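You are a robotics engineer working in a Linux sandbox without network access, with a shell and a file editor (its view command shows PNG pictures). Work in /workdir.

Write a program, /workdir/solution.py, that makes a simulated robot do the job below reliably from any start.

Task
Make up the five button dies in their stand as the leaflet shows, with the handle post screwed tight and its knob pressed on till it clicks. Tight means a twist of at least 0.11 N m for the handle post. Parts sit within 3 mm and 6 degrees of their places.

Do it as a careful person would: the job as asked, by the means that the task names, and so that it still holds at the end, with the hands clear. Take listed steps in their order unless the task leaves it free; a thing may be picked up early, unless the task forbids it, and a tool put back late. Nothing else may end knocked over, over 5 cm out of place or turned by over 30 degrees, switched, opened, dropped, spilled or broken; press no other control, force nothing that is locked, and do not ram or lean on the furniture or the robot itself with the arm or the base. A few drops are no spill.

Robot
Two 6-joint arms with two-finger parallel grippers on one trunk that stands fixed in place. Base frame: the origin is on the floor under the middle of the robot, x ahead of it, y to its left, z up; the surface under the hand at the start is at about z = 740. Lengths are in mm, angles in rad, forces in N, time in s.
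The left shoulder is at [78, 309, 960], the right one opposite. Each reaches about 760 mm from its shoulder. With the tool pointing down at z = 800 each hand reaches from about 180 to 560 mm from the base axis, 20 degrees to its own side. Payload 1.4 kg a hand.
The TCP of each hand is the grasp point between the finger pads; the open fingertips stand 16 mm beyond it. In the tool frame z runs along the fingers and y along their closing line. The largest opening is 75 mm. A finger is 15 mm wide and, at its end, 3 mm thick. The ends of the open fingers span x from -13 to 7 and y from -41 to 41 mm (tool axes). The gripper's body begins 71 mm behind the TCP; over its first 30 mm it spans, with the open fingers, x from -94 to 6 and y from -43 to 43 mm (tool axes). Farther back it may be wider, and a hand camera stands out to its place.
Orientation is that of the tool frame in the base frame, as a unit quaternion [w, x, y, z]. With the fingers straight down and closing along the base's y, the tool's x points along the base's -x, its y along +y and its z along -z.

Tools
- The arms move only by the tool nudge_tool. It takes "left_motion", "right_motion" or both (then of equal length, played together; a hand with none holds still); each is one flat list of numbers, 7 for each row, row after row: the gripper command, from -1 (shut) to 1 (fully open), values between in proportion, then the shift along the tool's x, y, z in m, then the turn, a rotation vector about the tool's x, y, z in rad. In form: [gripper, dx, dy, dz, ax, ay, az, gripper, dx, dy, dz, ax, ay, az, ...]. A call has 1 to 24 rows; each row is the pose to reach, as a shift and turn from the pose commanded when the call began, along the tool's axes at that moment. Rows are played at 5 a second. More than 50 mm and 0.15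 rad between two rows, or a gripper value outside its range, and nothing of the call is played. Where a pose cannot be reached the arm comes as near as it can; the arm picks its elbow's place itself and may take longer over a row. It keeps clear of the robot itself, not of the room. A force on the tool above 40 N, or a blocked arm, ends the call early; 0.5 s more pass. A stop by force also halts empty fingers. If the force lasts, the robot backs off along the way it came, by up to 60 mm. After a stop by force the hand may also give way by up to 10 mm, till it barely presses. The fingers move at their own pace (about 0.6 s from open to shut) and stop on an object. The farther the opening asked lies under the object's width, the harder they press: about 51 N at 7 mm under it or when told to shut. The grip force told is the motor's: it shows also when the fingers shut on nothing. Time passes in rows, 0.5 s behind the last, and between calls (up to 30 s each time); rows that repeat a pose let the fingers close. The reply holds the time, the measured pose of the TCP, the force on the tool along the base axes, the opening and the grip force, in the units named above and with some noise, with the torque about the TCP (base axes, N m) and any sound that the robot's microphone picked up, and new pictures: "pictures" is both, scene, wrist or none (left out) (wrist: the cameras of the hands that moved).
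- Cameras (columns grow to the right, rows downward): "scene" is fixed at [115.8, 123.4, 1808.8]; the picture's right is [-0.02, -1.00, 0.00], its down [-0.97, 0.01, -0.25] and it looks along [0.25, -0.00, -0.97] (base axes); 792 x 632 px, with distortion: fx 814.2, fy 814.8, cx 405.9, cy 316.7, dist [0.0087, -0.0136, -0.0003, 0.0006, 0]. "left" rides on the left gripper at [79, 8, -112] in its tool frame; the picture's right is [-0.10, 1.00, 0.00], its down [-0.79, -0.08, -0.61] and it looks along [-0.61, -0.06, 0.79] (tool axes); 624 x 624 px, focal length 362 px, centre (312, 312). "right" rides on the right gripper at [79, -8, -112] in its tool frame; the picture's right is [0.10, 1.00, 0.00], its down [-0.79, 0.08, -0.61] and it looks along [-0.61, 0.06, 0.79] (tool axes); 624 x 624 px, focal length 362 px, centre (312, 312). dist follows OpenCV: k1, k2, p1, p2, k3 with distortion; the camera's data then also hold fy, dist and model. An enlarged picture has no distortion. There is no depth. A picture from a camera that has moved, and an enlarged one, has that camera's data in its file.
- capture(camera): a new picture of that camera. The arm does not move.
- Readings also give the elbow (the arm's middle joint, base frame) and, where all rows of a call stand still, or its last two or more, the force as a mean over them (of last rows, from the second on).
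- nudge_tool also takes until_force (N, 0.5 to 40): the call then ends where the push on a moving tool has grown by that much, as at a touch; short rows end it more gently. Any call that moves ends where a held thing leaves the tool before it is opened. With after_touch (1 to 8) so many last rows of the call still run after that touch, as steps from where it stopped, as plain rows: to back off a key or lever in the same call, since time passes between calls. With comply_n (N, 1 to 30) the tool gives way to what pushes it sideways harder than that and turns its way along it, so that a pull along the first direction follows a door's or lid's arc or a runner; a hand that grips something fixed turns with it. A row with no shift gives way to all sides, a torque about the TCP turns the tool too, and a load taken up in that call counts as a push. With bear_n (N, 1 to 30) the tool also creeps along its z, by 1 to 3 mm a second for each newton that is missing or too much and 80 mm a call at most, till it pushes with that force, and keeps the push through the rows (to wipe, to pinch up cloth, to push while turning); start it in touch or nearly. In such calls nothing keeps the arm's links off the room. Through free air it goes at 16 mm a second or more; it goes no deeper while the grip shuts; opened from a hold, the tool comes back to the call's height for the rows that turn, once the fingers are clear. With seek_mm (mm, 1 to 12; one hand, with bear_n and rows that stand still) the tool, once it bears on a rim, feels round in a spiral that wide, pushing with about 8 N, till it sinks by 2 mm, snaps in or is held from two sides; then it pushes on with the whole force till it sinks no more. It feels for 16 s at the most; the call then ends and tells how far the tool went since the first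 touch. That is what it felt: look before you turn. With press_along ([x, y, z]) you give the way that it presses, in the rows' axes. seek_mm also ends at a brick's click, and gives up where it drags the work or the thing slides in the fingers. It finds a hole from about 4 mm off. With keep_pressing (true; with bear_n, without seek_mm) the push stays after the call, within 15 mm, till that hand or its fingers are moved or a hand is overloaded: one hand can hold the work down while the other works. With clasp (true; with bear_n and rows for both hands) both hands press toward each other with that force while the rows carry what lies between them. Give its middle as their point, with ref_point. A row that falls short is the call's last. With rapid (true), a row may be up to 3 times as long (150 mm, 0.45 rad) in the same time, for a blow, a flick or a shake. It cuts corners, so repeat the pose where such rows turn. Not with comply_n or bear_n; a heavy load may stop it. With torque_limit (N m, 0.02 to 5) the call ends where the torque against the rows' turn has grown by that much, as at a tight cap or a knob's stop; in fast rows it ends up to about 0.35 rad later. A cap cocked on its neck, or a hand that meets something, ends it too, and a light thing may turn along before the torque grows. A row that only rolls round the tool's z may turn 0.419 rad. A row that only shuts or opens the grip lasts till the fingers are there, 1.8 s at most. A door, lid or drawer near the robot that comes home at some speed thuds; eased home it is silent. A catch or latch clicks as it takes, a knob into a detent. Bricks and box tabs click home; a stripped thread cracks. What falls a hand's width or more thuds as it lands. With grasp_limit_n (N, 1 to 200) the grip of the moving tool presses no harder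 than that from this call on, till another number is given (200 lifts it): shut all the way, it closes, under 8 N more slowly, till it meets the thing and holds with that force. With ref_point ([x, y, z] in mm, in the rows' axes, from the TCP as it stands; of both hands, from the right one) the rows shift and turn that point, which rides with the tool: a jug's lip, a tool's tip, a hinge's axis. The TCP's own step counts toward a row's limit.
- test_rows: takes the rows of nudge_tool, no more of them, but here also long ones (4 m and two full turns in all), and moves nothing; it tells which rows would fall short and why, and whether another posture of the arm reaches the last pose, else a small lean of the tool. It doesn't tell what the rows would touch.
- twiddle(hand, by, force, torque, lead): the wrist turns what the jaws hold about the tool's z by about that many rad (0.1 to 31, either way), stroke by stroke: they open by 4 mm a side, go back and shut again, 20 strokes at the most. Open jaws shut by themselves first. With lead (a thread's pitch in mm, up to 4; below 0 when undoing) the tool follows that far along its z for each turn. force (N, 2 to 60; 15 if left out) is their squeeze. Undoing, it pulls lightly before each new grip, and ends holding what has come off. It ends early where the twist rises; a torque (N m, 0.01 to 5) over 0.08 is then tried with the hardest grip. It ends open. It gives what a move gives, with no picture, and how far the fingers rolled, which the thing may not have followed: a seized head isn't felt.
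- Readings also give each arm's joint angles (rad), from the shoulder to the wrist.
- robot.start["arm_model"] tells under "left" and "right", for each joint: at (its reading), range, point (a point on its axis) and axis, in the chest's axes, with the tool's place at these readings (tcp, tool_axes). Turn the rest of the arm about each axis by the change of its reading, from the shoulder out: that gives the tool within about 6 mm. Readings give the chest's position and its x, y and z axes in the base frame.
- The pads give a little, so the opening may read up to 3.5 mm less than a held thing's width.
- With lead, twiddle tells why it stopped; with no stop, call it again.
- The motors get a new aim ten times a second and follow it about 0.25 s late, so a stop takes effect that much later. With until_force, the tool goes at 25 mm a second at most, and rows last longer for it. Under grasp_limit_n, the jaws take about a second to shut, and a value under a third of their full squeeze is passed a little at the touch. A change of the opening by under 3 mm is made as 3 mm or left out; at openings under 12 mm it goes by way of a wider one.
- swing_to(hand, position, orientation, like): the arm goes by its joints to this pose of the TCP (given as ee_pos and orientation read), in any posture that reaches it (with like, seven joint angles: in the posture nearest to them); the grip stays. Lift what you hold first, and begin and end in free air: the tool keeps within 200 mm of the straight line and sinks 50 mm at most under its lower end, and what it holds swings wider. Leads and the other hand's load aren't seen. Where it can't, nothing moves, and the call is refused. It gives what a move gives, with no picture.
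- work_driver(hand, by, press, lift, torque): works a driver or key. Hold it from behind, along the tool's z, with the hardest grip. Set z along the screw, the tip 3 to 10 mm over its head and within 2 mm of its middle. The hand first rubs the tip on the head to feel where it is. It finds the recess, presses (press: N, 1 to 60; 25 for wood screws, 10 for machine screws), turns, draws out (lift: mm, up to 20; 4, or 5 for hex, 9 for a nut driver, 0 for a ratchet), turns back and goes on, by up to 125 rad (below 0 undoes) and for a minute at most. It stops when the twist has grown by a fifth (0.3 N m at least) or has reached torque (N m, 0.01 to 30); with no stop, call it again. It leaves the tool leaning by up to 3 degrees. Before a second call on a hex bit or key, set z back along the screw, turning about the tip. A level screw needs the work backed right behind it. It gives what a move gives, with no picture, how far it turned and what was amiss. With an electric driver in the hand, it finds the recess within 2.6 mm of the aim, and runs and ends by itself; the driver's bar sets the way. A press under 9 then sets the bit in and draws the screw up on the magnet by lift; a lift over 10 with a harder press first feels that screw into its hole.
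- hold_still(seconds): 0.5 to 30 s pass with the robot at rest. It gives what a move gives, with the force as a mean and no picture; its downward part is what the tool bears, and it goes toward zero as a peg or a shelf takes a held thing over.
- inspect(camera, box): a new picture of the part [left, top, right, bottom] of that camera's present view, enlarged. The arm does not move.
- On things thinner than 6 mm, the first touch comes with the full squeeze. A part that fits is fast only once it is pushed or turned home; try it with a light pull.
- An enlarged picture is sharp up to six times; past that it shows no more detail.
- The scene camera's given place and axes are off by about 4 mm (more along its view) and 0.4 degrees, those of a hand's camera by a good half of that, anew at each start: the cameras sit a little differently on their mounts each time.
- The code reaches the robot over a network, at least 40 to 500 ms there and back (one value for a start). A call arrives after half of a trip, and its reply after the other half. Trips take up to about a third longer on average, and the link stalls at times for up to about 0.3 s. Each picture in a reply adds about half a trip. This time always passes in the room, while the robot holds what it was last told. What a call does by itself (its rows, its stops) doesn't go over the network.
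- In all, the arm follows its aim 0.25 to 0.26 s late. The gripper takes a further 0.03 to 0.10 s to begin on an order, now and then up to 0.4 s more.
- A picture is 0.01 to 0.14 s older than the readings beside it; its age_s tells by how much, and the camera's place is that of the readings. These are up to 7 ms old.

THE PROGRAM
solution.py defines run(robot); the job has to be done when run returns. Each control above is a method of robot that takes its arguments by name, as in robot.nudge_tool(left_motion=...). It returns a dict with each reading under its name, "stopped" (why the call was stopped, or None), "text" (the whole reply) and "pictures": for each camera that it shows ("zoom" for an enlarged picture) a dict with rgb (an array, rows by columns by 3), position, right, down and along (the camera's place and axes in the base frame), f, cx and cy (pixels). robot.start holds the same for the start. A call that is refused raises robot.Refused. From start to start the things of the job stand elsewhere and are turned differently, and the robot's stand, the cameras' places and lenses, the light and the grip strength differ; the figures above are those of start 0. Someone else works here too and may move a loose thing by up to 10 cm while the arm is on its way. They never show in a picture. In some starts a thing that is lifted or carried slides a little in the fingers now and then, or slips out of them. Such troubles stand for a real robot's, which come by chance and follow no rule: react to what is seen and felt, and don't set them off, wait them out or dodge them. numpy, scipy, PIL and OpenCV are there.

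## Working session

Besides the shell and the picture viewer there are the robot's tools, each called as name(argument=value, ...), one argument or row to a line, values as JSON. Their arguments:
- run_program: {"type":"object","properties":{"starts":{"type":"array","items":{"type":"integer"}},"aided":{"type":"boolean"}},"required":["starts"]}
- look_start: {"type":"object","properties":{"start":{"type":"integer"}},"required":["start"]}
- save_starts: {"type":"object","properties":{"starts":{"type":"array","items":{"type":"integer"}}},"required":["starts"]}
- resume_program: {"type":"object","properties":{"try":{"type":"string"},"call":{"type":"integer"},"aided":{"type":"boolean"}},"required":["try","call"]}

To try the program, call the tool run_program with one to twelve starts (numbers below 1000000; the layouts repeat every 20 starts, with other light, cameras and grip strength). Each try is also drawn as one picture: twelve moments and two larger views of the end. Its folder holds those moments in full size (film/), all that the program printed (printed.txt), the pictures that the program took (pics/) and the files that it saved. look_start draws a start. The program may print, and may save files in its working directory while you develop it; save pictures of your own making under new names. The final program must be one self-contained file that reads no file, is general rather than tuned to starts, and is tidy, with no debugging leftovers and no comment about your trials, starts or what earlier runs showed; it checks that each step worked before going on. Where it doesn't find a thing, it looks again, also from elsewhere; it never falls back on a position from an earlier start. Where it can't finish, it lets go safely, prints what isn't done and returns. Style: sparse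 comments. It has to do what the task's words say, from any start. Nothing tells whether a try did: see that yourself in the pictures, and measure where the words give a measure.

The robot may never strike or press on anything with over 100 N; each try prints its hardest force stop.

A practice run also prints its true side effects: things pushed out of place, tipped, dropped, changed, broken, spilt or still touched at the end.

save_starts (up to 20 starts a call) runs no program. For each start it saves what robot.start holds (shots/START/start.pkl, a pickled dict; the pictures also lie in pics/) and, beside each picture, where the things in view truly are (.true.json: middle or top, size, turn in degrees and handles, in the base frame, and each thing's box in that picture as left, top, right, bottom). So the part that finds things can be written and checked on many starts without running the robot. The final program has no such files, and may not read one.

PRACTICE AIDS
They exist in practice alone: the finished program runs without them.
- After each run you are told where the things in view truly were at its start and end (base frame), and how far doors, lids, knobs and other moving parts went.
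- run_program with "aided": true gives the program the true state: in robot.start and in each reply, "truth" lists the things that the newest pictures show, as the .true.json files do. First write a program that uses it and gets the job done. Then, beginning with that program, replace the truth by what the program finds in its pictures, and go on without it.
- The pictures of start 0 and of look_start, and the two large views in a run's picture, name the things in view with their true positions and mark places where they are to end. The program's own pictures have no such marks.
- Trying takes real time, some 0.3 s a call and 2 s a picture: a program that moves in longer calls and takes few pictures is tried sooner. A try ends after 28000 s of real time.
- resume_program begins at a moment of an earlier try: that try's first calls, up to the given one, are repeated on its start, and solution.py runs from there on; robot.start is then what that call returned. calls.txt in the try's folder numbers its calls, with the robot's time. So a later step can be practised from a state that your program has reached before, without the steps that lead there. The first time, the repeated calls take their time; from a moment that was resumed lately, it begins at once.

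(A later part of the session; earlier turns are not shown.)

```bash
cd /workdir && cat src/d_world.py src/e_arm.py
```

```text
class World:
    """All things, where they are believed to be, and how pictures correct that."""
    AREA = (110, 720), (-620, 820)
    SEEN, FOUND = 0.3, 0.42

    def __init__(self):
        self.belief = Belief()
        self.stand, self.leaflet = make_stand(self.belief), make_leaflet(self.belief)
        self.trays = [make_tray(self.belief) for _ in range(2)]
        self.parts = make_parts(self.belief)
        self.furniture = [self.stand, self.leaflet] + self.trays
        self.things = self.furniture + self.parts
        self.empty = []  # points where the fingers found nothing

    def floor(self, points):
        height = np.full(len(points), TABLE)
        for tray in self.trays:
            if tray.placed:
                height[tray.shapes[0].beyond(tray.pose().inv()(points)) < 0] += Tray.FLOOR
        return height

    def poses(self):
        return [(t, t.pose()) for t in self.things if t.known and (t.parent is not self.stand or self.stand.known)]

    def views(self, picture, camera, things):
        picture.pose, poses = camera.pose(), self.poses()
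        views = []
        for thing in things:
            pose = thing.pose()
            uv = picture.project(pose(thing.middle))
            margin = 1.5 * thing.radius * picture.scale(pose(thing.middle))
            if thing.radius > 60 or (-margin < uv[0] < picture.w + margin and -margin < uv[1] < picture.h + margin):
                view = View(picture, thing, pose, poses)
                if view.usable:
                    view.motion = thing.motion(pose.p) - camera.motion(pose.p)
                    views.append(view)
        return views

    def solve(self, picture, prior, views, offsets, weights, tolerance=None):
        """One Kalman step from the prior; each view may be off as a whole by its own small error."""
        belief, errors = self.belief, []
        for view in views:
            sight = view.middle - picture.pose.p
            depth = sight * 0.3 / (view.thing.radius * view.scale)
            shift = 0.25 / view.scale + view.thing.slack
            errors.append(block_diag(shift ** 2 * np.eye(3) + np.outer(depth, depth),
                                     (shift / view.thing.radius) ** 2 * np.eye(3)))
        M = np.concatenate([view.motion for view in views])
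        PM = belief.P @ M.T
        S, expected = M @ PM + block_diag(*errors), M @ (prior - belief.x)
        twists = np.zeros((len(views), 6))
        for _ in range(4 if tolerance else 1):
            blocks, pulls = [], []
            for view, offset, weight, twist in zip(views, offsets, weights, twists):
                if tolerance:
                    weight = weight / (1 + ((offset - view.slope @ twist) / tolerance) ** 2)
                blocks.append(view.slope.T @ (view.slope * weight[:, None]))
                pulls.append(view.slope.T @ (weight * offset))
            H = block_diag(*blocks)
            gain = np.linalg.inv(np.eye(len(S)) + H @ S)
            step = gain @ (np.concatenate(pulls) - H @ expected)
            twists = (expected + S @ step).reshape(-1, 6)
        belief.x = prior + PM @ step
        P = belief.P - PM @ gain @ H @ PM.T
        return (P + P.T) / 2

    @staticmethod
    def doubt(view, P):
        """Pixels by which the outline may be off."""
        return np.sqrt(((view.slope @ (view.motion @ P @ view.motion.T)) * view.slope).sum(1).max())

    @staticmethod
    def slide(picture, views, reach, spread, turn=0.0, zoom=0.0):
        """Slides, turns and scales outlines as one; returns the offsets of the best fit and its score."""
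        uv, normals = (np.concatenate([getattr(v, name) for v in views]) @ (1, 1j) for name in ("uv", "normals"))
        centre, few = uv.mean(), slice(None, None, len(uv) // 200 + 1)
        step = spread / (1.5 * np.abs(uv - centre).mean())
        shifts = grid(*[span(reach, max(1.0, spread / 2 - 0.5))] * 2)
        best = (-1.0, uv)
        for a, s in grid(span(turn, step), span(zoom, step)):
            factor = np.exp(s + 1j * a)
            moved = centre + (uv - centre) * factor
            points, directions = (np.c_[z.real, z.imag][few] for z in (moved, normals * factor))
            scores = picture.evidence(points + shifts[:, None], directions[None], spread).mean(1)
            scores *= 1 - 0.12 * (norm(shifts) / reach) ** 2
            if scores.max() > best[0]:
                best = scores.max(), moved + shifts[scores.argmax()] @ (1, 1j)
        offsets = ((best[1] - uv) * normals.conj()).real
        return np.split(offsets, np.cumsum([len(v.uv) for v in views])[:-1]), best[0]

    def align(self, picture, camera, things, together=True):
        """Fits camera and things to the picture; returns their views."""
        prior, P = self.belief.x.copy(), self.belief.P
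        views = self.views(picture, camera, things)
        for _ in range(2 if together else 0):
            fixed = [v for v in views if v.thing.behind_fingers]
            doubt = np.median([self.doubt(v, P) for v in fixed]) if fixed else 0
            if doubt > 2:
                spread, along = 7 if doubt > 12 else 5 if doubt > 5 else 3, picture.pose.R[:, 2]
                C = np.mean([v.motion @ P @ v.motion.T for v in fixed], 0)
                zoom = np.sqrt(along @ C[:3, :3] @ along) * np.mean([v.scale for v in fixed]) / picture.f
                turn = np.sqrt(along @ camera.motion(picture.pose.p)[3:] @ P @ camera.motion(picture.pose.p)[3:].T @ along)
                offsets, _ = self.slide(picture, fixed, min(3.5 * doubt + 4, 90), spread, 2.2 * turn, 2 * zoom)
                P = self.solve(picture, prior, fixed, offsets, [np.full(len(o), 0.1 / spread ** 2) for o in offsets])
                views = self.views(picture, camera, things)
        if views:
            slid = [self.slide(picture, [v], min(3 * self.doubt(v, P) + 4, 30), 3) for v in views]
            weights = [np.full(len(o), 0.03 * np.clip((score - 0.2) / 0.2, 0, 1)) for (o,), score in slid]
            self.solve(picture, prior, views, [o for (o,), _ in slid], weights, 4.0)
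            views = self.views(picture, camera, things)
        for reach in (5, 4, 3, 2, 2):
            if views:
                found = [view.edges(reach) for view in views]
                weights = [2 * quality * np.clip((quality.mean() - 0.25) / 0.15, 0, 1) for _, quality in found]
                P = self.solve(picture, prior, views, [offset for offset, _ in found], weights, reach / 2.5)
                views = self.views(picture, camera, things)
        self.belief.P = P if views else self.belief.P
        return views

    def settle(self, picture, thing, pose, others, freedom=sigmas(1.8, 0, 0, 6)):
        """Moves a thing until its outline fits; returns the last view."""
        for reach in (6, 4, 3, 2, 2):
            riders = [(t, pose @ t.local()) for t in self.parts if t.parent is thing]
            view = View(picture, thing, pose, others + riders, 4.0)
            if not view.usable:
                break
            offset, quality = view.edges(reach)
            A, weight = view.slope * freedom, quality / (1 + (2 * offset / reach) ** 2)
            pose = pose.moved(freedom * np.linalg.solve(A.T @ (A * weight[:, None]) + np.eye(6), A.T @ (weight * offset)))
        return view

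    def candidates(self, picture, thing, others):
        """Views of the likeliest places for a thing that stands on the table or in a tray."""
        big = thing.radius > 60
        step = thing.radius / 25 if big else 2.5
        places = grid(np.arange(*self.AREA[0], step), np.arange(*self.AREA[1], step), [TABLE])
        places = places[picture.free(picture.project(places + (0 if big else thing.middle)), 2 if big else 0)]
        if not big:
            places[:, 2] = self.floor(places)
        for other, pose in others:
            if big or other not in self.trays:
                places = places[other.distance(places + 10 * UP) > (-5 if big else thing.shape.radius - 5)]
            if other is self.leaflet:
                places = places[~other.shapes[0].hides(pose.inv()(places), pose.inv()(picture.pose.p), 20)]
        turns, tints = np.zeros(len(places)), np.zeros(len(places))

        def pixels(points):
            c, s = np.cos(turns)[:, None], np.sin(turns)[:, None]
            x, y, z = points.T
            return picture.project(places[:, None] + np.stack([c * x - s * y, s * x + c * y, z + 0 * c], -1))

        for k, (colour, points, least) in enumerate(thing.swatches):
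            uv = pixels(points)
            shown = picture.free(uv)
            tint = (picture.colour(uv, colour) * shown).sum(1) / np.maximum(shown.sum(1), 0.6 * len(points))
            keep = tint >= least
            places, turns, tints = places[keep], turns[keep], (tints + tint / len(thing.swatches))[keep]
            if k == 0:
                places, tints = np.repeat(places, len(thing.turns), 0), np.repeat(tints, len(thing.turns))
                turns = np.tile(thing.turns, keep.sum())
        best = np.argsort(-tints)[:4000 if big else None]
        places, turns, tints = places[best], turns[best], tints[best]
        scores = np.zeros(len(places))
        tiles = np.unique(np.c_[places[:, :2] // (300 if big else 50), turns], axis=0, return_inverse=True)[1].ravel()
        for tile in np.unique(tiles):
            members = np.flatnonzero(tiles == tile)
            centre = places[members].mean(0)
            view = View(picture, thing, Pose(centre, rot(turns[members[0]] * UP)), (), 14.0 if big else 6.0, True)
            if view.usable:
                uv = picture.project(view.points + (places[members] - centre)[:, None])
                spread = int(np.clip(1.5 * step * view.scale, 3, 9)) | 1
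                shown = picture.free(uv)
                evidence = picture.evidence(uv, view.normals[None], spread) * shown
                scores[members] = evidence.sum(1) / np.maximum(shown.sum(1), 0.75 * len(view.uv))
        scores *= tints
        views = []
        while len(views) < 6 and len(scores) and scores.max() > 0.1:
            i = scores.argmax()
            view = self.settle(picture, thing, Pose(places[i], rot(turns[i] * UP)), others)
            if thing is self.stand:
                flat = view.pose
                view = self.settle(picture, thing, flat, others, sigmas(2, 2, 1, 2))
                view.pose = flat
            view.score = view.match() * min(1, 0.15 + view.share) * min(1, 0.3 + tints[i])
            views.append(view)
            scores[norm(places - places[i]) < 0.6 * thing.radius] = 0
        return views

    def search(self, picture, wanted):
        """Finds wanted things in a picture whose pose is known; returns those that it found."""
        found = []
        for thing in (t for t in self.furniture if t in wanted):
            others = [(t, pose) for t, pose in self.poses() if t is not thing]
            views = [v for v in self.candidates(picture, thing, others) if v.score > self.FOUND
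                     and all(norm(v.middle - pose(t.middle)) > 200 for t, pose in others if t in self.furniture)]
            if views:
                thing.put(max(views, key=lambda v: v.score).pose, sigmas(15, 0.1, 0.05, 5))
                found.append(thing)
        for part in (p for p in self.parts if found and p.known and not p.parent and not p.fallen):
            foot = part.pose().p[None]
            if abs(self.floor(foot)[0] - foot[0, 2]) > 2.5 or (self.stand.known and self.stand.distance(foot + 10 * UP) < 0):
                part.known, wanted = False, wanted + [part]
        others = self.poses()
        views = [v for part in self.parts if part in wanted for v in self.candidates(picture, part, others)]
        self.last = views  # dbg
        for view in sorted(views, key=lambda v: -v.score):
            part = view.thing
            taken = self.ruled_out(view) or any(t.distance(view.middle[None])[0] < part.shape.radius - 5 for t in found if t in self.parts)
            if view.score > self.FOUND + 0.1 * (part.kind not in ("anvil", "knob")) and part not in found and not taken:
                part.put(view.pose, sigmas(15, 0.15, 0.2, 0))
                part.votes = np.zeros(len(DIES))
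                found.append(part)
        return found

    def strays(self, picture, part, others):
        """Points with the part's colour and with edges that no known thing explains; and the unexplained pixels."""
        fresh = np.uint8(picture.blocked == 0)
        for thing, pose in others:
            uv = np.int32(View(picture, thing, pose, others, 2.0).uv + 0.5)
            if thing in self.parts and len(uv):
                cv2.fillConvexPoly(fresh, cv2.convexHull(uv), 0)
            fresh[uv[:, 1], uv[:, 0]] = 0
        fresh, size = cv2.erode(fresh, np.ones((5, 5), np.uint8), borderValue=0), part.shape.radius
        places = grid(np.arange(*self.AREA[0], 4), np.arange(*self.AREA[1], 4), [TABLE + 15])
        places = places[picture.free(picture.project(places)) & (norm(places - picture.pose.p) < 420)]
        uv = picture.project(places[:, None] + ring(size + 22, -15, 16))
        ground = picture.colour(uv, "table" if all(t.known for t in self.trays) else "ground").mean(1) > 0.35
        places = places[ground | (self.floor(places) > TABLE) | (self.stand.distance(places) < 50)]
        if self.leaflet.known:
            back = self.leaflet.pose().inv()
            places = places[~self.leaflet.shapes[0].hides(back(places), back(picture.pose.p), 20)]
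        disc = grid(*[span(1, 0.2)] * 2, [0])
        uv = picture.project(places[:, None] + 1.1 * size * disc[norm(disc) < 1.01] @ picture.pose.R.T)
        shown = fresh[picture.index(uv)]
        edges = np.maximum(*(picture.evidence(uv, np.array(n), 5) for n in ((1, 0), (0, 1))))
        interest = (edges * shown).mean(1) * (picture.colour(uv, part.marks[-1][0]) * shown).mean(1)
        seeds = []
        while len(seeds) < 5 and len(places) and interest.max() > 0.012:
            seeds.append(places[interest.argmax()])
            interest[norm(places - seeds[-1]) < 1.3 * size] = 0
        return seeds, fresh

    def guesses(self, picture, part, seed, fresh):
        """A few unlike poses in which the part would look like the picture around a point."""
        size, tries = part.radius * picture.scale(seed), []
        shifts = grid(*[span(0.75 * size, 0.05 * size + 1)] * 2)
        shelves = [z for z in (TABLE + 24, TABLE + 48) if self.stand.distance(picture.on_ray(seed, z + 15)[None])[0] < 35]
        for floor, attitude in product([self.floor(seed[None])[0]] + shelves, part.attitudes()):
            height = floor + attitude(part.middle)[2]
            view = View(picture, part, attitude.moved(picture.on_ray(seed, height) - attitude(part.middle)), (), 7.0, True)
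            tints, weights = view.tint(shifts), view.even()
            likely = np.flatnonzero(tints >= tints.max() - 0.2)
            uv = view.uv + shifts[likely, None]
            shown = fresh[picture.index(uv)] * weights
            scores = (picture.evidence(uv, view.normals[None], 5) * shown).sum(1)
            scores *= tints[likely] / np.maximum(shown.sum(1), 0.75 * weights.sum() + 0.1)
            middle = view.middle + picture.pose.R[:, :2] @ shifts[likely[scores.argmax()]] / view.scale
            tries.append((scores.max(), floor, view.pose.moved(picture.on_ray(middle, height) - view.middle)))
        taken = []
        for _, floor, pose in sorted(tries, key=lambda t: -t[0]):
            if len(taken) < 8 + 3 * len(shelves) and all(z != floor or p.R[:, 2] @ pose.R[:, 2] < 0.88 for z, p in taken):
                taken.append((floor, pose))
        return [pose for _, pose in taken]

    def hunt(self, picture, part, near=None):
        """Views of a part that may lie any way round, also on the stand; the likeliest come first."""
        others = [(t, pose) for t, pose in self.poses() if t is not part]
        seeds, fresh = self.strays(picture, part, others)
        if near is not None:
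            seeds = [near] + [seed for seed in seeds if norm(seed - near) < 70]
        views = []
        for pose in (pose for seed in seeds for pose in self.guesses(picture, part, seed, fresh)):
            for _ in range(2):
                view = self.settle(picture, part, pose, others, sigmas(1.8, 0.5, 4, 4))
                pose = view.pose
            if view.usable and not self.ruled_out(view):
                share = view.share * fresh[picture.index(view.uv)].mean()
                view.score = view.match(view.even()) * min(1, 0.15 + 1.2 * share) * view.tint(np.zeros((1, 2)))[0]
                views.append(view)
        return sorted(views, key=lambda v: -v.score)

    def ruled_out(self, view):
        return any(norm(view.middle - point) < 8 for point in self.empty)

    def sizes(self, kind):
        return [part for part in self.parts if part.kind == kind]

    def vote(self, view):
        """Anvils and sleeves differ in nothing but size, so each size is tried on them in several pictures."""
        part = view.thing
        if part in self.parts and part.kind in SIZED and not (part.parent or part.fallen) and view.share > 0.7:
            others = [(t, pose) for t, pose in self.poses() if t is not part]
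            if part.votes.max() < 4:
                part.votes += [self.settle(view.picture, t, view.pose, others).match() for t in self.sizes(part.kind)]

    def rename(self):
        """Deals out the names of the loose anvils and sleeves by their votes."""
        for kind in SIZED:
            loose = [i for i, part in enumerate(self.sizes(kind)) if not part.parent and part.behind_fingers]
            parts = [self.sizes(kind)[i] for i in loose]
            votes = np.reshape([part.votes[loose] * (part.known or part.fallen) for part in parts], (len(parts),) * 2)
            keys = "block", "base", "placed", "known", "fallen", "votes"
            states = [{key: getattr(part, key) for key in keys} for part in parts]
            for old, new in zip(*linear_sum_assignment(votes + 0.01 * np.eye(len(parts)), maximize=True)):
                if old != new: note("rename", parts[old].name, parts[new].name, states[old]["votes"])  # dbg
                vars(parts[new]).update(states[old])


def tool_axes(yaw, pitch):
    """Fingers down, leaning by `pitch` toward the heading `yaw`."""
    return rot(yaw * UP) @ rot([0, -pitch, 0]) @ np.diag([-1.0, 1, -1])


def heading(R):
    return np.arctan2(-R[..., 0, 1], R[..., 1, 1])


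def finger_points(gap, points=FINGER):
    return [(points + (0, gap / 2, 0)) * (1, side, 1) for side in (1, -1)]


class Arm(Body):
    """One arm. Its pose is the hand's true one: the reading plus an error that depends on the joints."""
    JOINTS = [0, 1, 3, 4, 5, 6]
    DRIFT = sigmas(1.3, 1.3, 0.35, 0.35)
    PLAY = np.array([3.0, 1.5, 1.5, 1.5, 3.0, 3.0]) * 1e-3
    LAG = np.array([0, 0, -2.5])

    def __init__(self, robot, belief, side):
        self.robot, self.belief, self.side, self.parent = robot, belief, side, None
        start, model = robot.start, robot.start["arm_model"][side]
        chest = Pose(start["chest position"], np.transpose(start["chest axes"]))
        self.at, self.limits, points, axes = (np.array(model[k])[self.JOINTS] for k in ("at", "range", "point", "axis"))
        self.points, self.axes = chest(points), unit(axes @ chest.R.T)
        self.rest = chest @ Pose(model["tcp"], Rotation.from_matrix(np.transpose(model["tool_axes"])).as_matrix())
        self.block = belief.grow(54)
        belief.fade(self.block, 0, np.r_[np.full(6, 0.025), sigmas(4, 5, 1.3, 1.3),
                                         np.tile(sigmas(3, 3, 0.7, 0.7), 6), self.DRIFT])
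        self.q, self.held, self.opening, self.sounds, self.seen = self.at, None, 75.0, [], None
        self.take(start)
        self.command, self.in_step = self.reading, True
        self.tone = np.array([-0.15, -0.16, 5.05])
        self.camera = Body(belief)
        self.camera.put(self.reading.inv() @ Picture(start["pictures"][side]).pose, np.zeros(6), self)
        self.fingers = Thing(belief, "fingers", [Wire(path) for path in finger_points(self.gap)], 50)
        self.fingers.put(Pose(), sigmas(2, 2.3, 0.2, 0.2), self)
        self.fingers.behind_fingers = False

    def take(self, reply):
        """Takes in the readings; the farther the joints went, the less is known of their error."""
        w, x, y, z = reply[self.side + "_orientation"]
        self.reading = Pose(reply[self.side + "_ee_pos"], Rotation.from_quat([x, y, z, w]).as_matrix())
        self.gap, self.stopped = reply[self.side + "_finger_gap"], reply["stopped"]
        self.force, self.torque = np.array(reply[self.side + "_wrist_force"]), np.array(reply[self.side + "_torque"])
        q = np.array(reply[self.side + "_joint angles"])[self.JOINTS]
        change, self.q = np.abs(q - self.q), q
        self.basis = self.error_basis(q[None])[0]
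        keep, drift = np.exp(-norm(change) / 0.7), self.block[-6:]
        self.belief.fade(drift, keep, self.DRIFT * np.sqrt(1.02 - keep ** 2))
        play = self.basis[:, :6] * np.minimum(self.PLAY, change / 2)
        self.belief.P[np.ix_(drift, drift)] += play @ play.T
        return reply

    def chain(self, q):
        """Tool positions, tool axes, Jacobians and joint origins for rows of joint angles."""
        R, t, origins, axes = np.eye(3)[None], np.zeros((len(q), 3)), [], []
        for angle, point, axis in zip((q - self.at).T, self.points, self.axes):
            origins.append(R @ point + t)
            R = R @ Rotation.from_rotvec(np.outer(angle, axis)).as_matrix()
            axes.append(R @ axis)
            t = origins[-1] - R @ point
        p = R @ self.rest.p + t
        return p, R @ self.rest.R, np.stack([np.c_[np.cross(a, p - o), a] for a, o in zip(axes, origins)], -1), origins

    def error_basis(self, q):
        same = np.tile(np.eye(6), (len(q), 1, 1))
        linear = [same * d[:, None, None] for d in (q - self.at).T]
        return np.concatenate([self.chain(q)[2], same] + linear + [same], 2)

    def pose(self):
        return self.reading.moved(self.basis @ self.belief.x[self.block])

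    def motion(self, point):
        M = np.zeros((6, len(self.belief.x)))
        M[:, self.block] = carry(point - self.pose().p) @ self.basis
        return M

    def tool(self):
        return self.fingers.pose()

    def azimuth(self, p):
        return np.arctan2(p[..., 1] - self.points[0, 1], p[..., 0] - self.points[0, 0])

    def radius(self, p):
        return norm(p[..., :2] - self.points[0, :2])

    def solve(self, goals):
        """Joint angles for true tool poses, and how much room (rad) they leave; below 0 is out of reach."""
        hands = [goal @ self.fingers.local().inv() for goal in goals]
        p, R = np.array([h.p for h in hands]), np.array([h.R for h in hands])
        q = np.tile([0, 0.5, 1.7, 0.9, np.pi / 2, 0], (len(p), 1))
        q[:, 0] = self.azimuth(p) * self.axes[0, 2]
        q[:, 5] = wrap(heading(R) - self.azimuth(p)) * np.sign(self.axes[5, 2])
        for _ in range(14):
            at, axes, J, origins = self.chain(q)
            error = self.error_basis(q) @ self.belief.x[self.block]
            turn = Rotation.from_rotvec(-error[:, 3:]) * Rotation.from_matrix(R @ axes.transpose(0, 2, 1))
            miss = np.c_[p - error[:, :3] - at, 200 * turn.as_rotvec()]
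            J[:, 3:] *= 200
            step = (J.transpose(0, 2, 1) @ np.linalg.solve(J @ J.transpose(0, 2, 1) + 30 * np.eye(6), miss[..., None]))[..., 0]
            q += step / np.maximum(1, np.abs(step).max(1) / 0.4)[:, None]
        upper, fore = unit(origins[2] - origins[1]), unit(origins[3] - origins[2])
        bend = np.arcsin(np.clip((np.cross(upper, fore) * unit(J[:, 3:, 2])).sum(1), -1, 1))
        bend = np.where((upper * fore).sum(1) > 0, np.abs(bend), 1.5)
        room = np.minimum(np.minimum(q - self.limits[:, 0], self.limits[:, 1] - q).min(1), (bend - 0.35) / 2)
        return q, np.where(norm(miss) < 1, room, -1)

    def reading_for(self, goal, q=None):
        """What the arm would read with the tool truly at `goal`, near the joint angles q."""
        basis = self.basis if q is None else self.error_basis(q[None])[0]
        return (goal @ self.fingers.local().inv()).moved(-basis @ self.belief.x[self.block])

    def nudge(self, commands, **options):
        grip, back = float(np.clip(self.opening / 37.5 - 1, -1, 1)), self.command.inv()
        rows = [[grip, *step.p / 1000, *rotvec(step.R)] for step in (back @ pose for pose in commands)]
        reply = self.take(self.robot.nudge_tool(**{self.side + "_motion": np.ravel(rows).tolist()}, **options))
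        short = re.search(r"out of reach.*?row (\d+)", reply["text"])
        self.command = commands[int(short[1]) - 1 if short else -1]
        self.sounds += str(reply.get("heard") or "").replace(",", " ").split()
        if self.stopped or options.keys() & {"bear_n", "comply_n"}:
            self.command, self.in_step = self.reading, False
        elif short and int(short[1]) < len(commands) and norm(self.command.minus(commands[-1])) > 0:
            self.stopped = "out of reach"
        return reply

    def play(self, commands, **options):
        """Runs through commanded poses, one to a row; False if the robot stopped short."""
        for i in range(0, len(commands), 24):
            self.nudge(commands[i:i + 24], **options)
            if self.stopped:
                return False
        return True

    def line(self, start, end, step, turn=0.12):
        d = end.minus(start)
        count = int(max(norm(d[:3]) / step, norm(d[3:]) / turn)) + 1
        return [start.moved(d * (i + 1) / count) for i in range(count)]

    def ease(self, *goals, step=1.5, **options):
        """Goes on slowly through true poses, keeping the lag that the joints have taken up."""
        lag = self.command.minus(self.reading)
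        targets = [self.command] + [self.reading_for(goal).moved(lag) for goal in goals]
        step = max(step, sum(norm(a.p - b.p) for a, b in zip(targets, targets[1:])) / (24 - len(goals)))
        return self.play(sum((self.line(a, b, step, 0.03) for a, b in zip(targets, targets[1:])), []), **options)

    def shift(self, d, step=8.0, **options):
        return self.play(self.line(self.command, self.command.moved(np.asarray(d, float)), step), **options)

    def grip(self, opening):
        self.opening = opening
        self.play([self.command] * 3)

    def slant(self, point):
        """The way from which places are approached, so that the shoulder's play is always taken up alike."""
        return UP + polar(0.25, self.azimuth(point) + np.pi / 2)

    def picture(self, data=None):
        picture = Picture(data or self.nudge([self.command], pictures="wrist")["pictures"][self.side])
        self.tone = picture.balance(self.tone)
        picture.pose = self.camera.pose()
        tool = self.tool()
        for finger in finger_points(self.gap, np.r_[FINGER, FINGER_ROOT]):
            cv2.fillConvexPoly(picture.blocked, cv2.convexHull(np.int32(picture.project(tool(finger)))), 1)
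        body = grid([9, -90], [-75, 75], [-58, -125])
        cv2.fillConvexPoly(picture.blocked, cv2.convexHull(np.int32(picture.project(tool(body)))), 2)
        picture.blocked = cv2.dilate(picture.blocked, np.ones((7, 7), np.uint8))
        picture.mask_platform()
        self.seen = picture
        return picture

    def mask(self, picture):
        """Marks what this arm hides in the fixed camera's picture."""
        joints = np.concatenate(self.chain(self.q[None])[3])
        for a, b in zip(joints, joints[1:]):
            ends = [tuple(int(x) for x in picture.project(point)) for point in (a, b)]
            cv2.line(picture.blocked, *ends, 2, int(100 * picture.scale(b)))
        hand = np.r_[self.tool()(self.cloud(self.gap)[0]), joints[-1:]]
        cv2.fillConvexPoly(picture.blocked, cv2.convexHull(np.int32(picture.project(hand))), 2)

    def cloud(self, gap):
        """Points on the hand in the tool frame, and the least room that each needs."""
        outline = np.r_[FINGER_ROOT[1:2], FINGER, FINGER_ROOT[2:]]
        fingers = [Wire(path).lines(None, 8)[0] for path in finger_points(gap, outline)]
        backs = [Wire(path).lines(None, 10)[0] for path in finger_points(gap, np.array([(-15, 5, 4), (-70, 25, -62)]))]
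        half = max(45, gap / 2 + 25)
        body = grid(np.linspace(-94, 9, 8), np.linspace(-half, half, 8), [-69])
        camera = self.camera.local()(grid([-20, 0, 20], [-20, 0, 20], [-30, 6]))
        upper = [grid([-94, 9], [-45, 0, 45], [-100]), ring(85, -165, 10) - (44, 0, 0)]
        points = np.concatenate(fingers + backs + [body, camera] + upper)
        return points, np.clip((14 - points[:, 2]) / 12, 0, 4)
```

```bash
cd /workdir && cat src/f_plan.py src/z_debug.py e3.py
```

```text
class Step(NamedTuple):
    """One carry: to the seat, or to a spot, where a fallen part is let go at a lean of the hand."""
    arm: Arm
    grasp: Pose
    spot: Pose = None
    lean: float = None
    yaws: np.ndarray = YAWS


class Planner:
    """Chooses how the hand stands at each place and how it gets there."""
    PITCHES = np.array([-20, -10, 0, 10, 20, 30]) * DEG
    LEANS = np.array([-40, -35, -25, -10, 5, 20, 32, 40, 45, 50]) * DEG

    def __init__(self, world, shoulder):
        self.world, self.shoulder, self.shunned = world, shoulder, []

    def from_robot(self, points):
        """Distance of each point from the robot's platform and shoulders."""
        x, y, z = np.moveaxis(points, -1, 0)
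        return np.minimum(outside(x - PLATFORM[0] - 3, z - PLATFORM[2]),
                          np.hypot(x - self.shoulder[0], np.abs(y) - self.shoulder[1]) - 62)

    def clearance(self, points, ignore=()):
        """Distance of each point from the robot, the table and all that stands on it."""
        flat = points.reshape(-1, 3)
        room = np.minimum(flat[:, 2] - self.world.floor(flat) - 2, self.from_robot(flat))
        for thing in self.world.things:
            if thing.placed and thing not in ignore:
                near = norm(flat - thing.pose()(thing.middle)) < 1.4 * thing.radius + 30
                room[near] = np.minimum(room[near], thing.distance(flat[near]))
        return room.reshape(points.shape[:-1])

    @staticmethod
    def grasp(part, pitch):
        """The tool's pose in the part's frame; at a steep pitch the fingers reach past its waist."""
        if abs(pitch) < 33 * DEG:
            return Pose(part.hold * UP, tool_axes(0, pitch)) @ Pose(-FINGERTIP)
        return Pose(part.waist * UP, tool_axes(0, pitch)) @ Pose(6 * UP - FINGERTIP)

    def costs(self, arm, part, place, grasp, yaws=YAWS, rise=60, width=None):
        """How good each heading is for holding the part at this place; infinite where it won't do."""
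        tools = [place @ Pose(R=rot(yaw * UP)) @ grasp for yaw in yaws]
        level = np.array([tool.R[2, 2] < -0.6 and abs(tool.R[2, 1]) < 0.22 for tool in tools])
        if not level.any() or arm.radius(place.p) > 720:
            return np.full(len(yaws), np.inf)
        q, room = arm.solve(tools + [tool.raised(rise) for tool in tools])
        room = room.reshape(2, -1).min(0) * level
        costs = np.where(room > 0.04, 0.25 / np.maximum(room, 0.04) + 0.4 * q[:len(yaws), 5] ** 2, np.inf)
        cloud, need = arm.cloud(min((width or part.width) + 12, 75))
        for i in np.flatnonzero(np.isfinite(costs)):
            eye = tools[i](arm.camera.local().p)
            rim = place(part.depth * UP) + unit((eye - place.p) * (1, 1, 0)) * (part.shape.radius + 6)
            points = np.r_[tools[i](cloud), rim + np.outer(np.linspace(0.05, 0.8, 12), eye - rim)]
            free = self.clearance(points, [part])
            spare = free[:len(cloud)] - need
            costs[i] += 6 * np.exp(-spare[cloud[:, 2] < 8].min() / 4) + 3 * max(0.5 - spare.min(), 0)
            costs[i] += (free[len(cloud):].min() < 0) * (1 + (self.from_robot(points[len(cloud):]).min() < 0))
            costs[i] += sum(2.5 * (norm(d[:2]) < 40 and norm(d[3:]) < 0.3)
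                            for d in (pose.minus(tools[i]) for who, pose in self.shunned if who is arm))
            if spare.min() < -2:
                costs[i] = np.inf
        return costs

    def stroke(self, arm, part, place, grasp):
        """The headings between which the hand can turn the part clockwise in one go."""
        yaws = arm.azimuth(place.p) + span(1.8, 0.15)
        free = self.costs(arm, part, place, grasp, yaws, 8) < 6
        longest = max(np.split(np.arange(len(yaws)), np.flatnonzero(np.diff(free)) + 1), key=lambda run: free[run].sum())
        return yaws[longest[-1] if free.any() else 0], yaws[longest[0]]

    def pitch_costs(self, arm, part, place, turning=False):
        if arm.radius(place.p) > 640:
            return np.full(len(self.PITCHES), np.inf)
        grasps = [self.grasp(part, pitch) for pitch in self.PITCHES]
        best = np.array([self.costs(arm, part, place, grasp).min() for grasp in grasps])
        if turning:
            turns = np.array([np.subtract(*self.stroke(arm, part, place, grasp)) for grasp in grasps])
            return best + np.abs(self.PITCHES) / 0.1 + np.where(turns > 0.5, 12 / np.maximum(turns, 0.5) - 3.3, np.inf)
        return best + ((self.PITCHES - 0.12) / 0.3) ** 2

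    def viewpoint(self, arm, point, distance, turn):
        """A pose from which the hand's camera sees the point, or None."""
        options = grid(span(1.6, 0.4), span(0.6, 0.15), [0, 30, 60])
        options = options[np.argsort(np.abs(options - (turn, 0, 0)) @ (1, 2, 0.01))]
        goals = [Pose(point, tool_axes(arm.azimuth(point) + yaw, pitch)) @ Pose(-(distance + more) * UP)
                 for yaw, pitch, more in options]
        cloud = arm.cloud(75)[0]
        for goal, room in zip(goals, arm.solve([goal.raised(15) for goal in goals])[1]):
            sight = np.linspace(goal(arm.camera.local().p), point - (min(point[0] - 175, 50), 0, 0), 12)
            if room > 0.12 and self.clearance(goal(cloud)).min() > 20 and outside(*(sight - PLATFORM).T[::2]).min() > 0:
                return goal

    def stand_off(self, arm, pose, target):
        """How far the hand must stay out for its camera to see the target past the platform."""
        eye, edge = pose(arm.camera.local().p), PLATFORM[0] + 6
        share = max(eye[2] - PLATFORM[2], 0) / max(eye[2] - target[2], 1)
        passing = eye[0] + share * (max(target[0], edge) - eye[0])
        return np.array([np.clip((edge - passing) / (1 - share), 0, 55), 0, 0])

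    def free_spots(self, part, arms):
        """Yields level places among the trays with room for the fingers, the handiest for these arms first."""
        world = self.world
        corners = [t.pose()(t.shapes[0].path) for t in world.trays if t.placed] + [world.stand.pose()(ring(130, 0))]
        hull = cv2.convexHull(np.float32(np.concatenate(corners)[:, :2]))
        spots = grid(np.arange(*world.AREA[0], 15), np.arange(*world.AREA[1], 15), [0])
        spots = spots[[cv2.pointPolygonTest(hull, tuple(p), True) > 35 for p in spots[:, :2]]]
        spots[:, 2] = world.floor(spots)
        room = np.min([t.distance(spots + 5 * UP) + (8 if t in world.trays else 0)
                       for t in world.things if t.placed and t is not part], 0) - part.shape.radius
        worth = sum((arm.radius(spots) - 330) ** 2 for arm in arms) / 1e4 + np.where(room > 17, 0, np.inf)
        worth += np.maximum(30 - room, 0) / 8 + np.maximum(270 - spots[:, 0], 0) / 25
        while np.isfinite(worth.min()):
            yield Pose(spots[worth.argmin()])
            worth[norm(spots - spots[worth.argmin()]) < 40] = np.inf

    def route(self, arms, part, seat):
        """The next step of a part that stands, or None; it is handed over by way of a spot where that is better."""
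        picks = [self.pitch_costs(arm, part, part.pose()) for arm in arms]
        seats = [self.pitch_costs(arm, part, seat, part.kind == "post") for arm in arms]
        options = [((pick + put).min(), arm, (pick + put).argmin(), None) for arm, pick, put in zip(arms, picks, seats)]
        if min(option[0] for option in options) > 5 and not part.entered:
            giver, taker = np.argmin([c.min() for c in picks]), np.argmin([c.min() for c in seats])
            for spot in islice(self.free_spots(part, (arms[giver], arms[taker])), 5):
                first = picks[giver] + self.pitch_costs(arms[giver], part, spot)
                second = self.pitch_costs(arms[taker], part, spot) + seats[taker]
                options.append((0.3 * first.min() + second.min() + 2.5, arms[giver], first.argmin(), spot))
        cost, arm, pitch, spot = min(options, key=lambda option: option[0])
        note("route", part.name, arm.side, round(cost, 1), self.PITCHES[pitch] / DEG, spot and spot.p, np.array([o[0] for o in options]))  # dbg
        if np.isfinite(cost):
            return Step(arm, self.grasp(part, self.PITCHES[pitch]), spot)

    def turnings(self, arms, part):
        """Yields the ways to take a fallen part and let it go standing or lying, with their costs so far."""
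        grasps = [self.grasp(part, pitch) for pitch in np.arange(-180, 180, 5) * DEG]
        if part.shape.height < 50:
            grasps += [Pose(part.middle, rot([side * np.pi / 2, 0, 0])) @ Pose(5 * UP - FINGERTIP) for side in (1, -1)]
        for arm, grasp in product(arms, grasps):
            cost = self.costs(arm, part, part.pose(), grasp, width=part.breadth(grasp)).min() + abs(grasp.R[2, 1])
            for lean in self.LEANS if np.isfinite(cost) else ():
                rest = part.resting(tool_axes(0, lean) @ grasp.R.T)
                if rest.tilt() <= part.tipping:
                    yield cost + 2 * (rest.tilt() / part.tipping) ** 2, Step(arm, grasp, None, lean), rest
                elif -8 * DEG < rest.tilt() - np.pi / 2 < 16 * DEG:
                    yield cost + 12 + ((rest.tilt() - np.pi / 2) / 0.15) ** 2, Step(arm, grasp, None, lean), rest

    def righting(self, arms, part):
        """The step that stands a fallen part up or lays it so that the next one can; or None."""
        spots = {arm: list(islice(self.free_spots(part, [arm]), 10)) for arm in arms}
        least, best = np.inf, None
        for cost, step, rest in sorted(self.turnings(arms, part), key=lambda turning: turning[0])[:60]:
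            lying = part.resting(Pose().facing(rest.R[:, 2] * (1, 1, 0)).R)
            upturns = [lying @ self.grasp(part, 50 * DEG), lying @ Pose(R=rot(np.pi * UP)) @ self.grasp(part, -45 * DEG)]
            for spot in spots[step.arm]:
                if cost + 1.5 > least:
                    break
                total = cost + self.costs(step.arm, part, spot, rest @ step.grasp, width=part.breadth(step.grasp))
                if rest.tilt() > 1 and total.min() < least:
                    total += np.min([self.costs(step.arm, part, spot, g) for g in upturns] + [np.full(len(YAWS), 25)], 0)
                if total.min() < least:
                    least, best = total.min(), step._replace(spot=spot, yaws=YAWS[total < total.min() + 1.5])
        if best: note("righting", part.name, best.arm.side, round(least, 1), "pitch", np.arctan2(best.grasp.R[0, 2], -best.grasp.R[2, 2]) / DEG, "width", part.breadth(best.grasp), "lean", best.lean / DEG, best.spot.p, best.yaws / DEG)  # dbg
        return best

    @staticmethod
    def within_reach(arm, tools):
        """Commands for a row of tool poses, leaning outward where the wrist would be at its end."""
        leans = np.zeros(len(tools))
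        for _ in range(8):
            leaning = [tool.moved(np.r_[0, 0, 0, polar(lean, arm.azimuth(tool.p) - np.pi / 2)])
                       for tool, lean in zip(tools, leans)]
            joints, room = arm.solve(leaning)
            if room.min() > 0.04:
                break
            leans += 0.06 * (room <= 0.04)
            leans = np.maximum(leans, maximum_filter1d(leans, 3) - 0.06)
        return [arm.reading_for(tool, q) for tool, q in zip(leaning, joints)]

    def path(self, arm, goal, last=14.0):
        """Commands that rise, cross no higher than needed and come down to `last` mm short of the goal."""
        start, near = arm.tool(), goal.moved(last * arm.slant(goal.p))
        (q,), (room,) = arm.solve([near])
        if room < 0:
            raise Mishap("a pose is out of reach")
        count = int(max(norm(near.p - start.p) / 16, np.abs(q - arm.q).max() / 0.07)) + 2
        t = np.linspace(0, 1, count)[:, None]
        joints = arm.q + t * (q - arm.q)
        errors = arm.error_basis(joints) @ arm.belief.x[arm.block]
        tools = [Pose(p, R).moved(e) @ arm.fingers.local() for p, R, e in zip(*arm.chain(joints)[:2], errors)]
        ends = (1 - t) * start.minus(tools[0]) + t * near.minus(tools[-1])
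        tools = [tool.moved(d) for tool, d in zip(tools, ends)]
        cloud = arm.cloud(max(arm.gap, arm.opening))[0]
        if arm.held:
            body = [ring(arm.held.shape.radius, z, 10) for z in np.linspace(0, arm.held.shape.height, 4)]
            cloud = np.r_[cloud, (start.inv() @ arm.held.pose())(np.concatenate(body))]
        heights, ignore = np.array([tool.p[2] for tool in tools]), [t for t in self.world.parts if t.parent is arm]
        points = np.array([tool(cloud) for tool in tools])
        crossing = norm((near.p - start.p)[:2]) > 25
        shifts = np.outer(np.maximum(TABLE + 58 - points[..., 2].min(1), 0) * crossing, UP)
        margin = 14 if crossing or norm(near.minus(start)[3:]) > 0.2 else 1
        todo = np.arange(count)
        while len(todo) and shifts.max() < 220:
            todo = todo[self.clearance(points[todo] + shifts[todo, None], ignore).min(1) < margin]
            beside = self.from_robot(points[todo] + shifts[todo, None] + margin * UP).min(1) < margin
            outward = polar(4, arm.azimuth(points[todo, 0]) / 2)
            shifts[todo] += np.where(beside[:, None], outward, 7 * UP)
        need = maximum_filter1d(heights + shifts[:, 2], 5)
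        shifts[:, 2] = np.minimum(np.maximum.accumulate(need), np.maximum.accumulate(need[::-1])[::-1]) - heights
        way = self.within_reach(arm, [tool.moved(shift) for tool, shift in zip(tools, shifts)])
        way[0] = way[0].raised(4 * crossing)
        rows = arm.line(arm.command, way[0], 12) + way[:1]
        for pose in way[1:] + way[-1:]:
            rows += arm.line(rows[-1], pose, 30)
        rows += arm.line(rows[-1], arm.reading_for(near, q).moved(arm.LAG), 12)
        return rows, arm.reading_for(goal, q).moved(arm.LAG)
import pickle as _pk, time as _tm, traceback as _tb, io as _io, os as _os, sys as _sys
np.set_printoptions(suppress=True, linewidth=220, precision=2)
_S = dict(n=0, log=[], out=None, t0=_tm.time(), t=0.0, truth={})
def note(*a):
    s = '%4d ' % _S['n'] + ' '.join('%.2f' % x if isinstance(x, float) else str(x) for x in a)
    if _S['out'] is None: _S['out'] = open('notes.txt', 'w')
    _S['out'].write(s + '\n'); _S['out'].flush()
_print = print
def print(*a): note('PRINT', *a); _print(_S['n'], *a)
def _short(t): return t.kind[0] + str(list(DIES).index(t.colour)) if getattr(t, 'colour', '') else t.name
def show(tag, picture, views, d=None, found=()):
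    note('look', tag, ' '.join('%s%s:%.0f' % ('+' if v.thing in found else '', _short(v.thing), 100 * v.match()) + ('/%.1f' % v.share if v.share < .6 else '') for v in views), *(() if d is None else (d[:3].round(1), (d[3:] / DEG).round(1))))
    im = cv2.resize(picture.rgb[:, :, ::-1].astype(np.uint8), None, fx=2, fy=2, interpolation=cv2.INTER_CUBIC)
    for v in views:
        for u in v.uv: cv2.circle(im, tuple(np.rint((u * 2 + .5) * 16).astype(int)), 20, (255, 0, 255) if v.thing.behind_fingers else (255, 255, 0), -1, cv2.LINE_AA, 4)
    cv2.imwrite('o%04d_%s.jpg' % (_S['n'], tag), im, [cv2.IMWRITE_JPEG_QUALITY, 85])
    job = _S.get('job')
    if job and tag in ('left', 'right'):
        arm = job.arms[tag == 'right']
        _S['log'].append(('state', _S['n'], dict(n=_S['n'], side=tag, camera=(picture.pose.p, picture.pose.R), tool=(arm.tool().p, arm.tool().R), gap=arm.gap, tone=arm.tone,
            poses={i: (t.pose().p, t.pose().R, t.known, t.parent is job.stand) for i, t in enumerate(job.world.things) if t.placed})))
    _S['log'].append(('look', _S['n'], tag, (picture.pose.p, picture.pose.R), [(v.thing.name, v.pose.p, v.pose.R, v.match(), v.share) for v in views]))
class _P(_pk.Pickler):
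    def persistent_id(self, o):
        if isinstance(o, _Robot): return 'robot'
        if isinstance(o, type) and globals().get(o.__name__) is o and o.__module__ == Job.__module__: return o.__name__
class _U(_pk.Unpickler):
    def persistent_load(self, k): return _S['robot'] if k == 'robot' else globals()[k]
def checkpoint(job, tag):
    note('=====', tag, 'sim %.0f real %.0f cpu %.0f' % (_S['t'], _tm.time() - _S['t0'], _tm.process_time()))
    job.world.last = None; job.__dict__.pop('survey', 0)
    for a in job.arms: a.seen = None
    with open('cp%04d.pkl' % _S['n'], 'wb') as f: _P(f).dump(job)
    _dump()
def _dump(): _pk.dump(_S['log'], open('log.pkl', 'wb'))
class _Robot:
    def __init__(self, r): self.r, self.start, self.Refused = r, r.start, r.Refused
    def __getattr__(self, k):
        f = getattr(self.r, k)
        def call(**a):
            try: r = f(**a)
            except self.Refused as e: note('REFUSED', k, e); raise
            finally: _S['n'] += 1
            _S['t'] = r.get('time_s', _S['t'])
            c = {x: y for x, y in r.items() if x != 'pictures'}; c['pictures'] = {x: {u: w for u, w in y.items() if u != 'rgb'} for x, y in (r.get('pictures') or {}).items()}
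            _S['log'].append(('call', _S['n'], k, a, c))
            extra = [l for l in r['text'].splitlines() if not l.startswith(('left_', 'right_', 'time_s', 'chest', 'left joints', 'right joints'))]
            if extra and k != 'capture': note('   text', k, ' | '.join(extra)[:400])
            return r
        return call
def go_on(job, part):
    job.done.append(part)
    if any(t.colour == part.colour for t in _S.setdefault('bad', [])): return
    try: job.fit(part)
    except Unfinished as e:
        print('FAILED', part.name, e); _S['bad'].append(part); job.robot.capture(camera='scene')
        if any(a.held for a in job.arms) or len(_S['bad']) > int(CONFIG['on']): raise
_run, _look = run, Job.look
def _looking(job, arm): _S['job'] = job; return _look(job, arm)
Job.look = _looking
def run(robot):
    _S['robot'] = r = _Robot(robot)
    _pk.dump(dict(robot.start), open('start.pkl', 'wb'))
    try:
        if 'cp' in CONFIG:
            job = _U(open('/workdir/runs/' + CONFIG['cp'], 'rb')).load(); _S['n'] = int(CONFIG['cp'][-8:-4])
            w = job.world; w.__dict__.setdefault('empty', [])
            for t, f in zip(w.things, [make_stand(Belief()), make_leaflet(Belief()), make_tray(Belief()), make_tray(Belief())] + make_parts(Belief())):
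                for k, v in f.__dict__.items():
                    if k in ('shapes', 'shape', 'width', 'middle', 'radius', 'swatches', 'slack', 'seat', 'depth', 'hold', 'turns', 'marks', 'waist', 'tipping') or not hasattr(t, k): setattr(t, k, v)
            globals()['Job'].__new__ = staticmethod(lambda c, *a: job); Job.__init__ = lambda *a: None
        if 'exp' in CONFIG: exec(open('/workdir/' + CONFIG['exp']).read(), globals()); experiment(Job(r))
        else: _run(r)
    except Exception:
        note(_tb.format_exc()); _print(_tb.format_exc()[-600:])
    note('END sim %.0f real %.0f cpu %.0f rss %d' % (_S['t'], _tm.time() - _S['t0'], _tm.process_time(), __import__('resource').getrusage(0).ru_maxrss / 1024)); _dump()
def experiment(job):
    """practice only: drops some parts on purpose"""
    rng = np.random.default_rng(int(abs(job.robot.start['left_ee_pos'][0]) * 1000 + abs(job.robot.start['right_ee_pos'][1]) * 10) + int(CONFIG.get('seed', 0)))
    parts = job.world.parts
    todo = set(rng.choice(np.arange(1, 16), int(CONFIG.get('drops', 5)), replace=False)) | {i for i in (0, 16) if rng.random() < .45}
    flips = {i for i in todo if i and rng.random() < .2}
    note('DROPS', sorted(todo), flips)
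    bring, righting = Job.bring, Planner.righting
    def dropping(job, arm, place, height, yaws=YAWS):
        part = arm.held; i = parts.index(part)
        if i not in todo or part.lean is not None: return bring(job, arm, place, height, yaws)
        todo.discard(i)
        for other in job.arms:
            if other is not arm: job.park(other)
        costs = job.planner.costs(arm, part, place(), job.in_hand(arm)); yaw = YAWS[costs.argmin()]
        goal = job.aim(arm, place().raised(height + 12), yaw)
        if rng.random() < .4 and i not in flips:
            rows = job.planner.path(arm, goal)[0]; k = int(rng.uniform(.3, .9) * len(rows)); lo = max(k - 10, 0)
            arm.play(rows[:lo]); real = job.robot.nudge_tool
            def opened(**a):
                r = np.reshape(a[arm.side + '_motion'], (-1, 7)); r[k - lo:, 0] = 1; a[arm.side + '_motion'] = r.ravel().tolist(); return real(**a)
            job.robot.nudge_tool = opened; arm.play(rows[lo:k + 3]); del job.robot.nudge_tool; mode = 'moving'
        else:
            for _ in range(60):
                c = part.pose().p + rng.uniform(.1, .8) * (place().p - part.pose().p) + rng.normal(size=3) * 15; c[2] = TABLE + rng.uniform(25, 60)
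                grasp = job.in_hand(arm); theta = np.arctan2(grasp.R[0, 2], -grasp.R[2, 2])
                lean = theta + rng.choice([-1, 1]) * rng.uniform(35, 60) * DEG
                g = part.resting(tool_axes(0, lean) @ grasp.R.T) @ grasp; costs = job.planner.costs(arm, part, Pose(c), g)
                if costs.min() < 4 and job.stand.distance(c[None])[0] > 10: break
            else: return bring(job, arm, place, height, yaws)
            job.go(arm, Pose(c, rot(YAWS[costs.argmin()] * UP)) @ g); arm.grip(75); mode = 'tipped'
        note('DROP', part.name, mode, part.pose().p)
        arm.opening = 75; arm.shift(45 * UP); arm.grip(0); arm.grip(0); job.check_hold(arm)
        raise Mishap('drop failed')
    def flipping(self, arms, part):
        i = parts.index(part)
        if i in flips and abs(part.pose().tilt() - 1.57) < .25:
            flips.discard(i); P = part.pose(); shape = part.shape; waist = part.waist
            part.put(Pose(P(2 * waist * UP)).facing(-P.R[:, 2]), sigmas(1, 1, 1, 1)); step = righting(self, arms, part); part.put(P, sigmas(1, 1, 1, 1))
            note('FLIP', part.name)
            if step: return step._replace(grasp=Pose(2 * waist * UP, rot([0, np.pi, 0])) @ step.grasp if step.grasp.R[2, 1] ** 2 < .5 else step.grasp)
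        return righting(self, arms, part)
    Job.bring, Planner.righting = dropping, flipping
    try: job.work()
    except Unfinished as e: print(e)
    job.withdraw()
```

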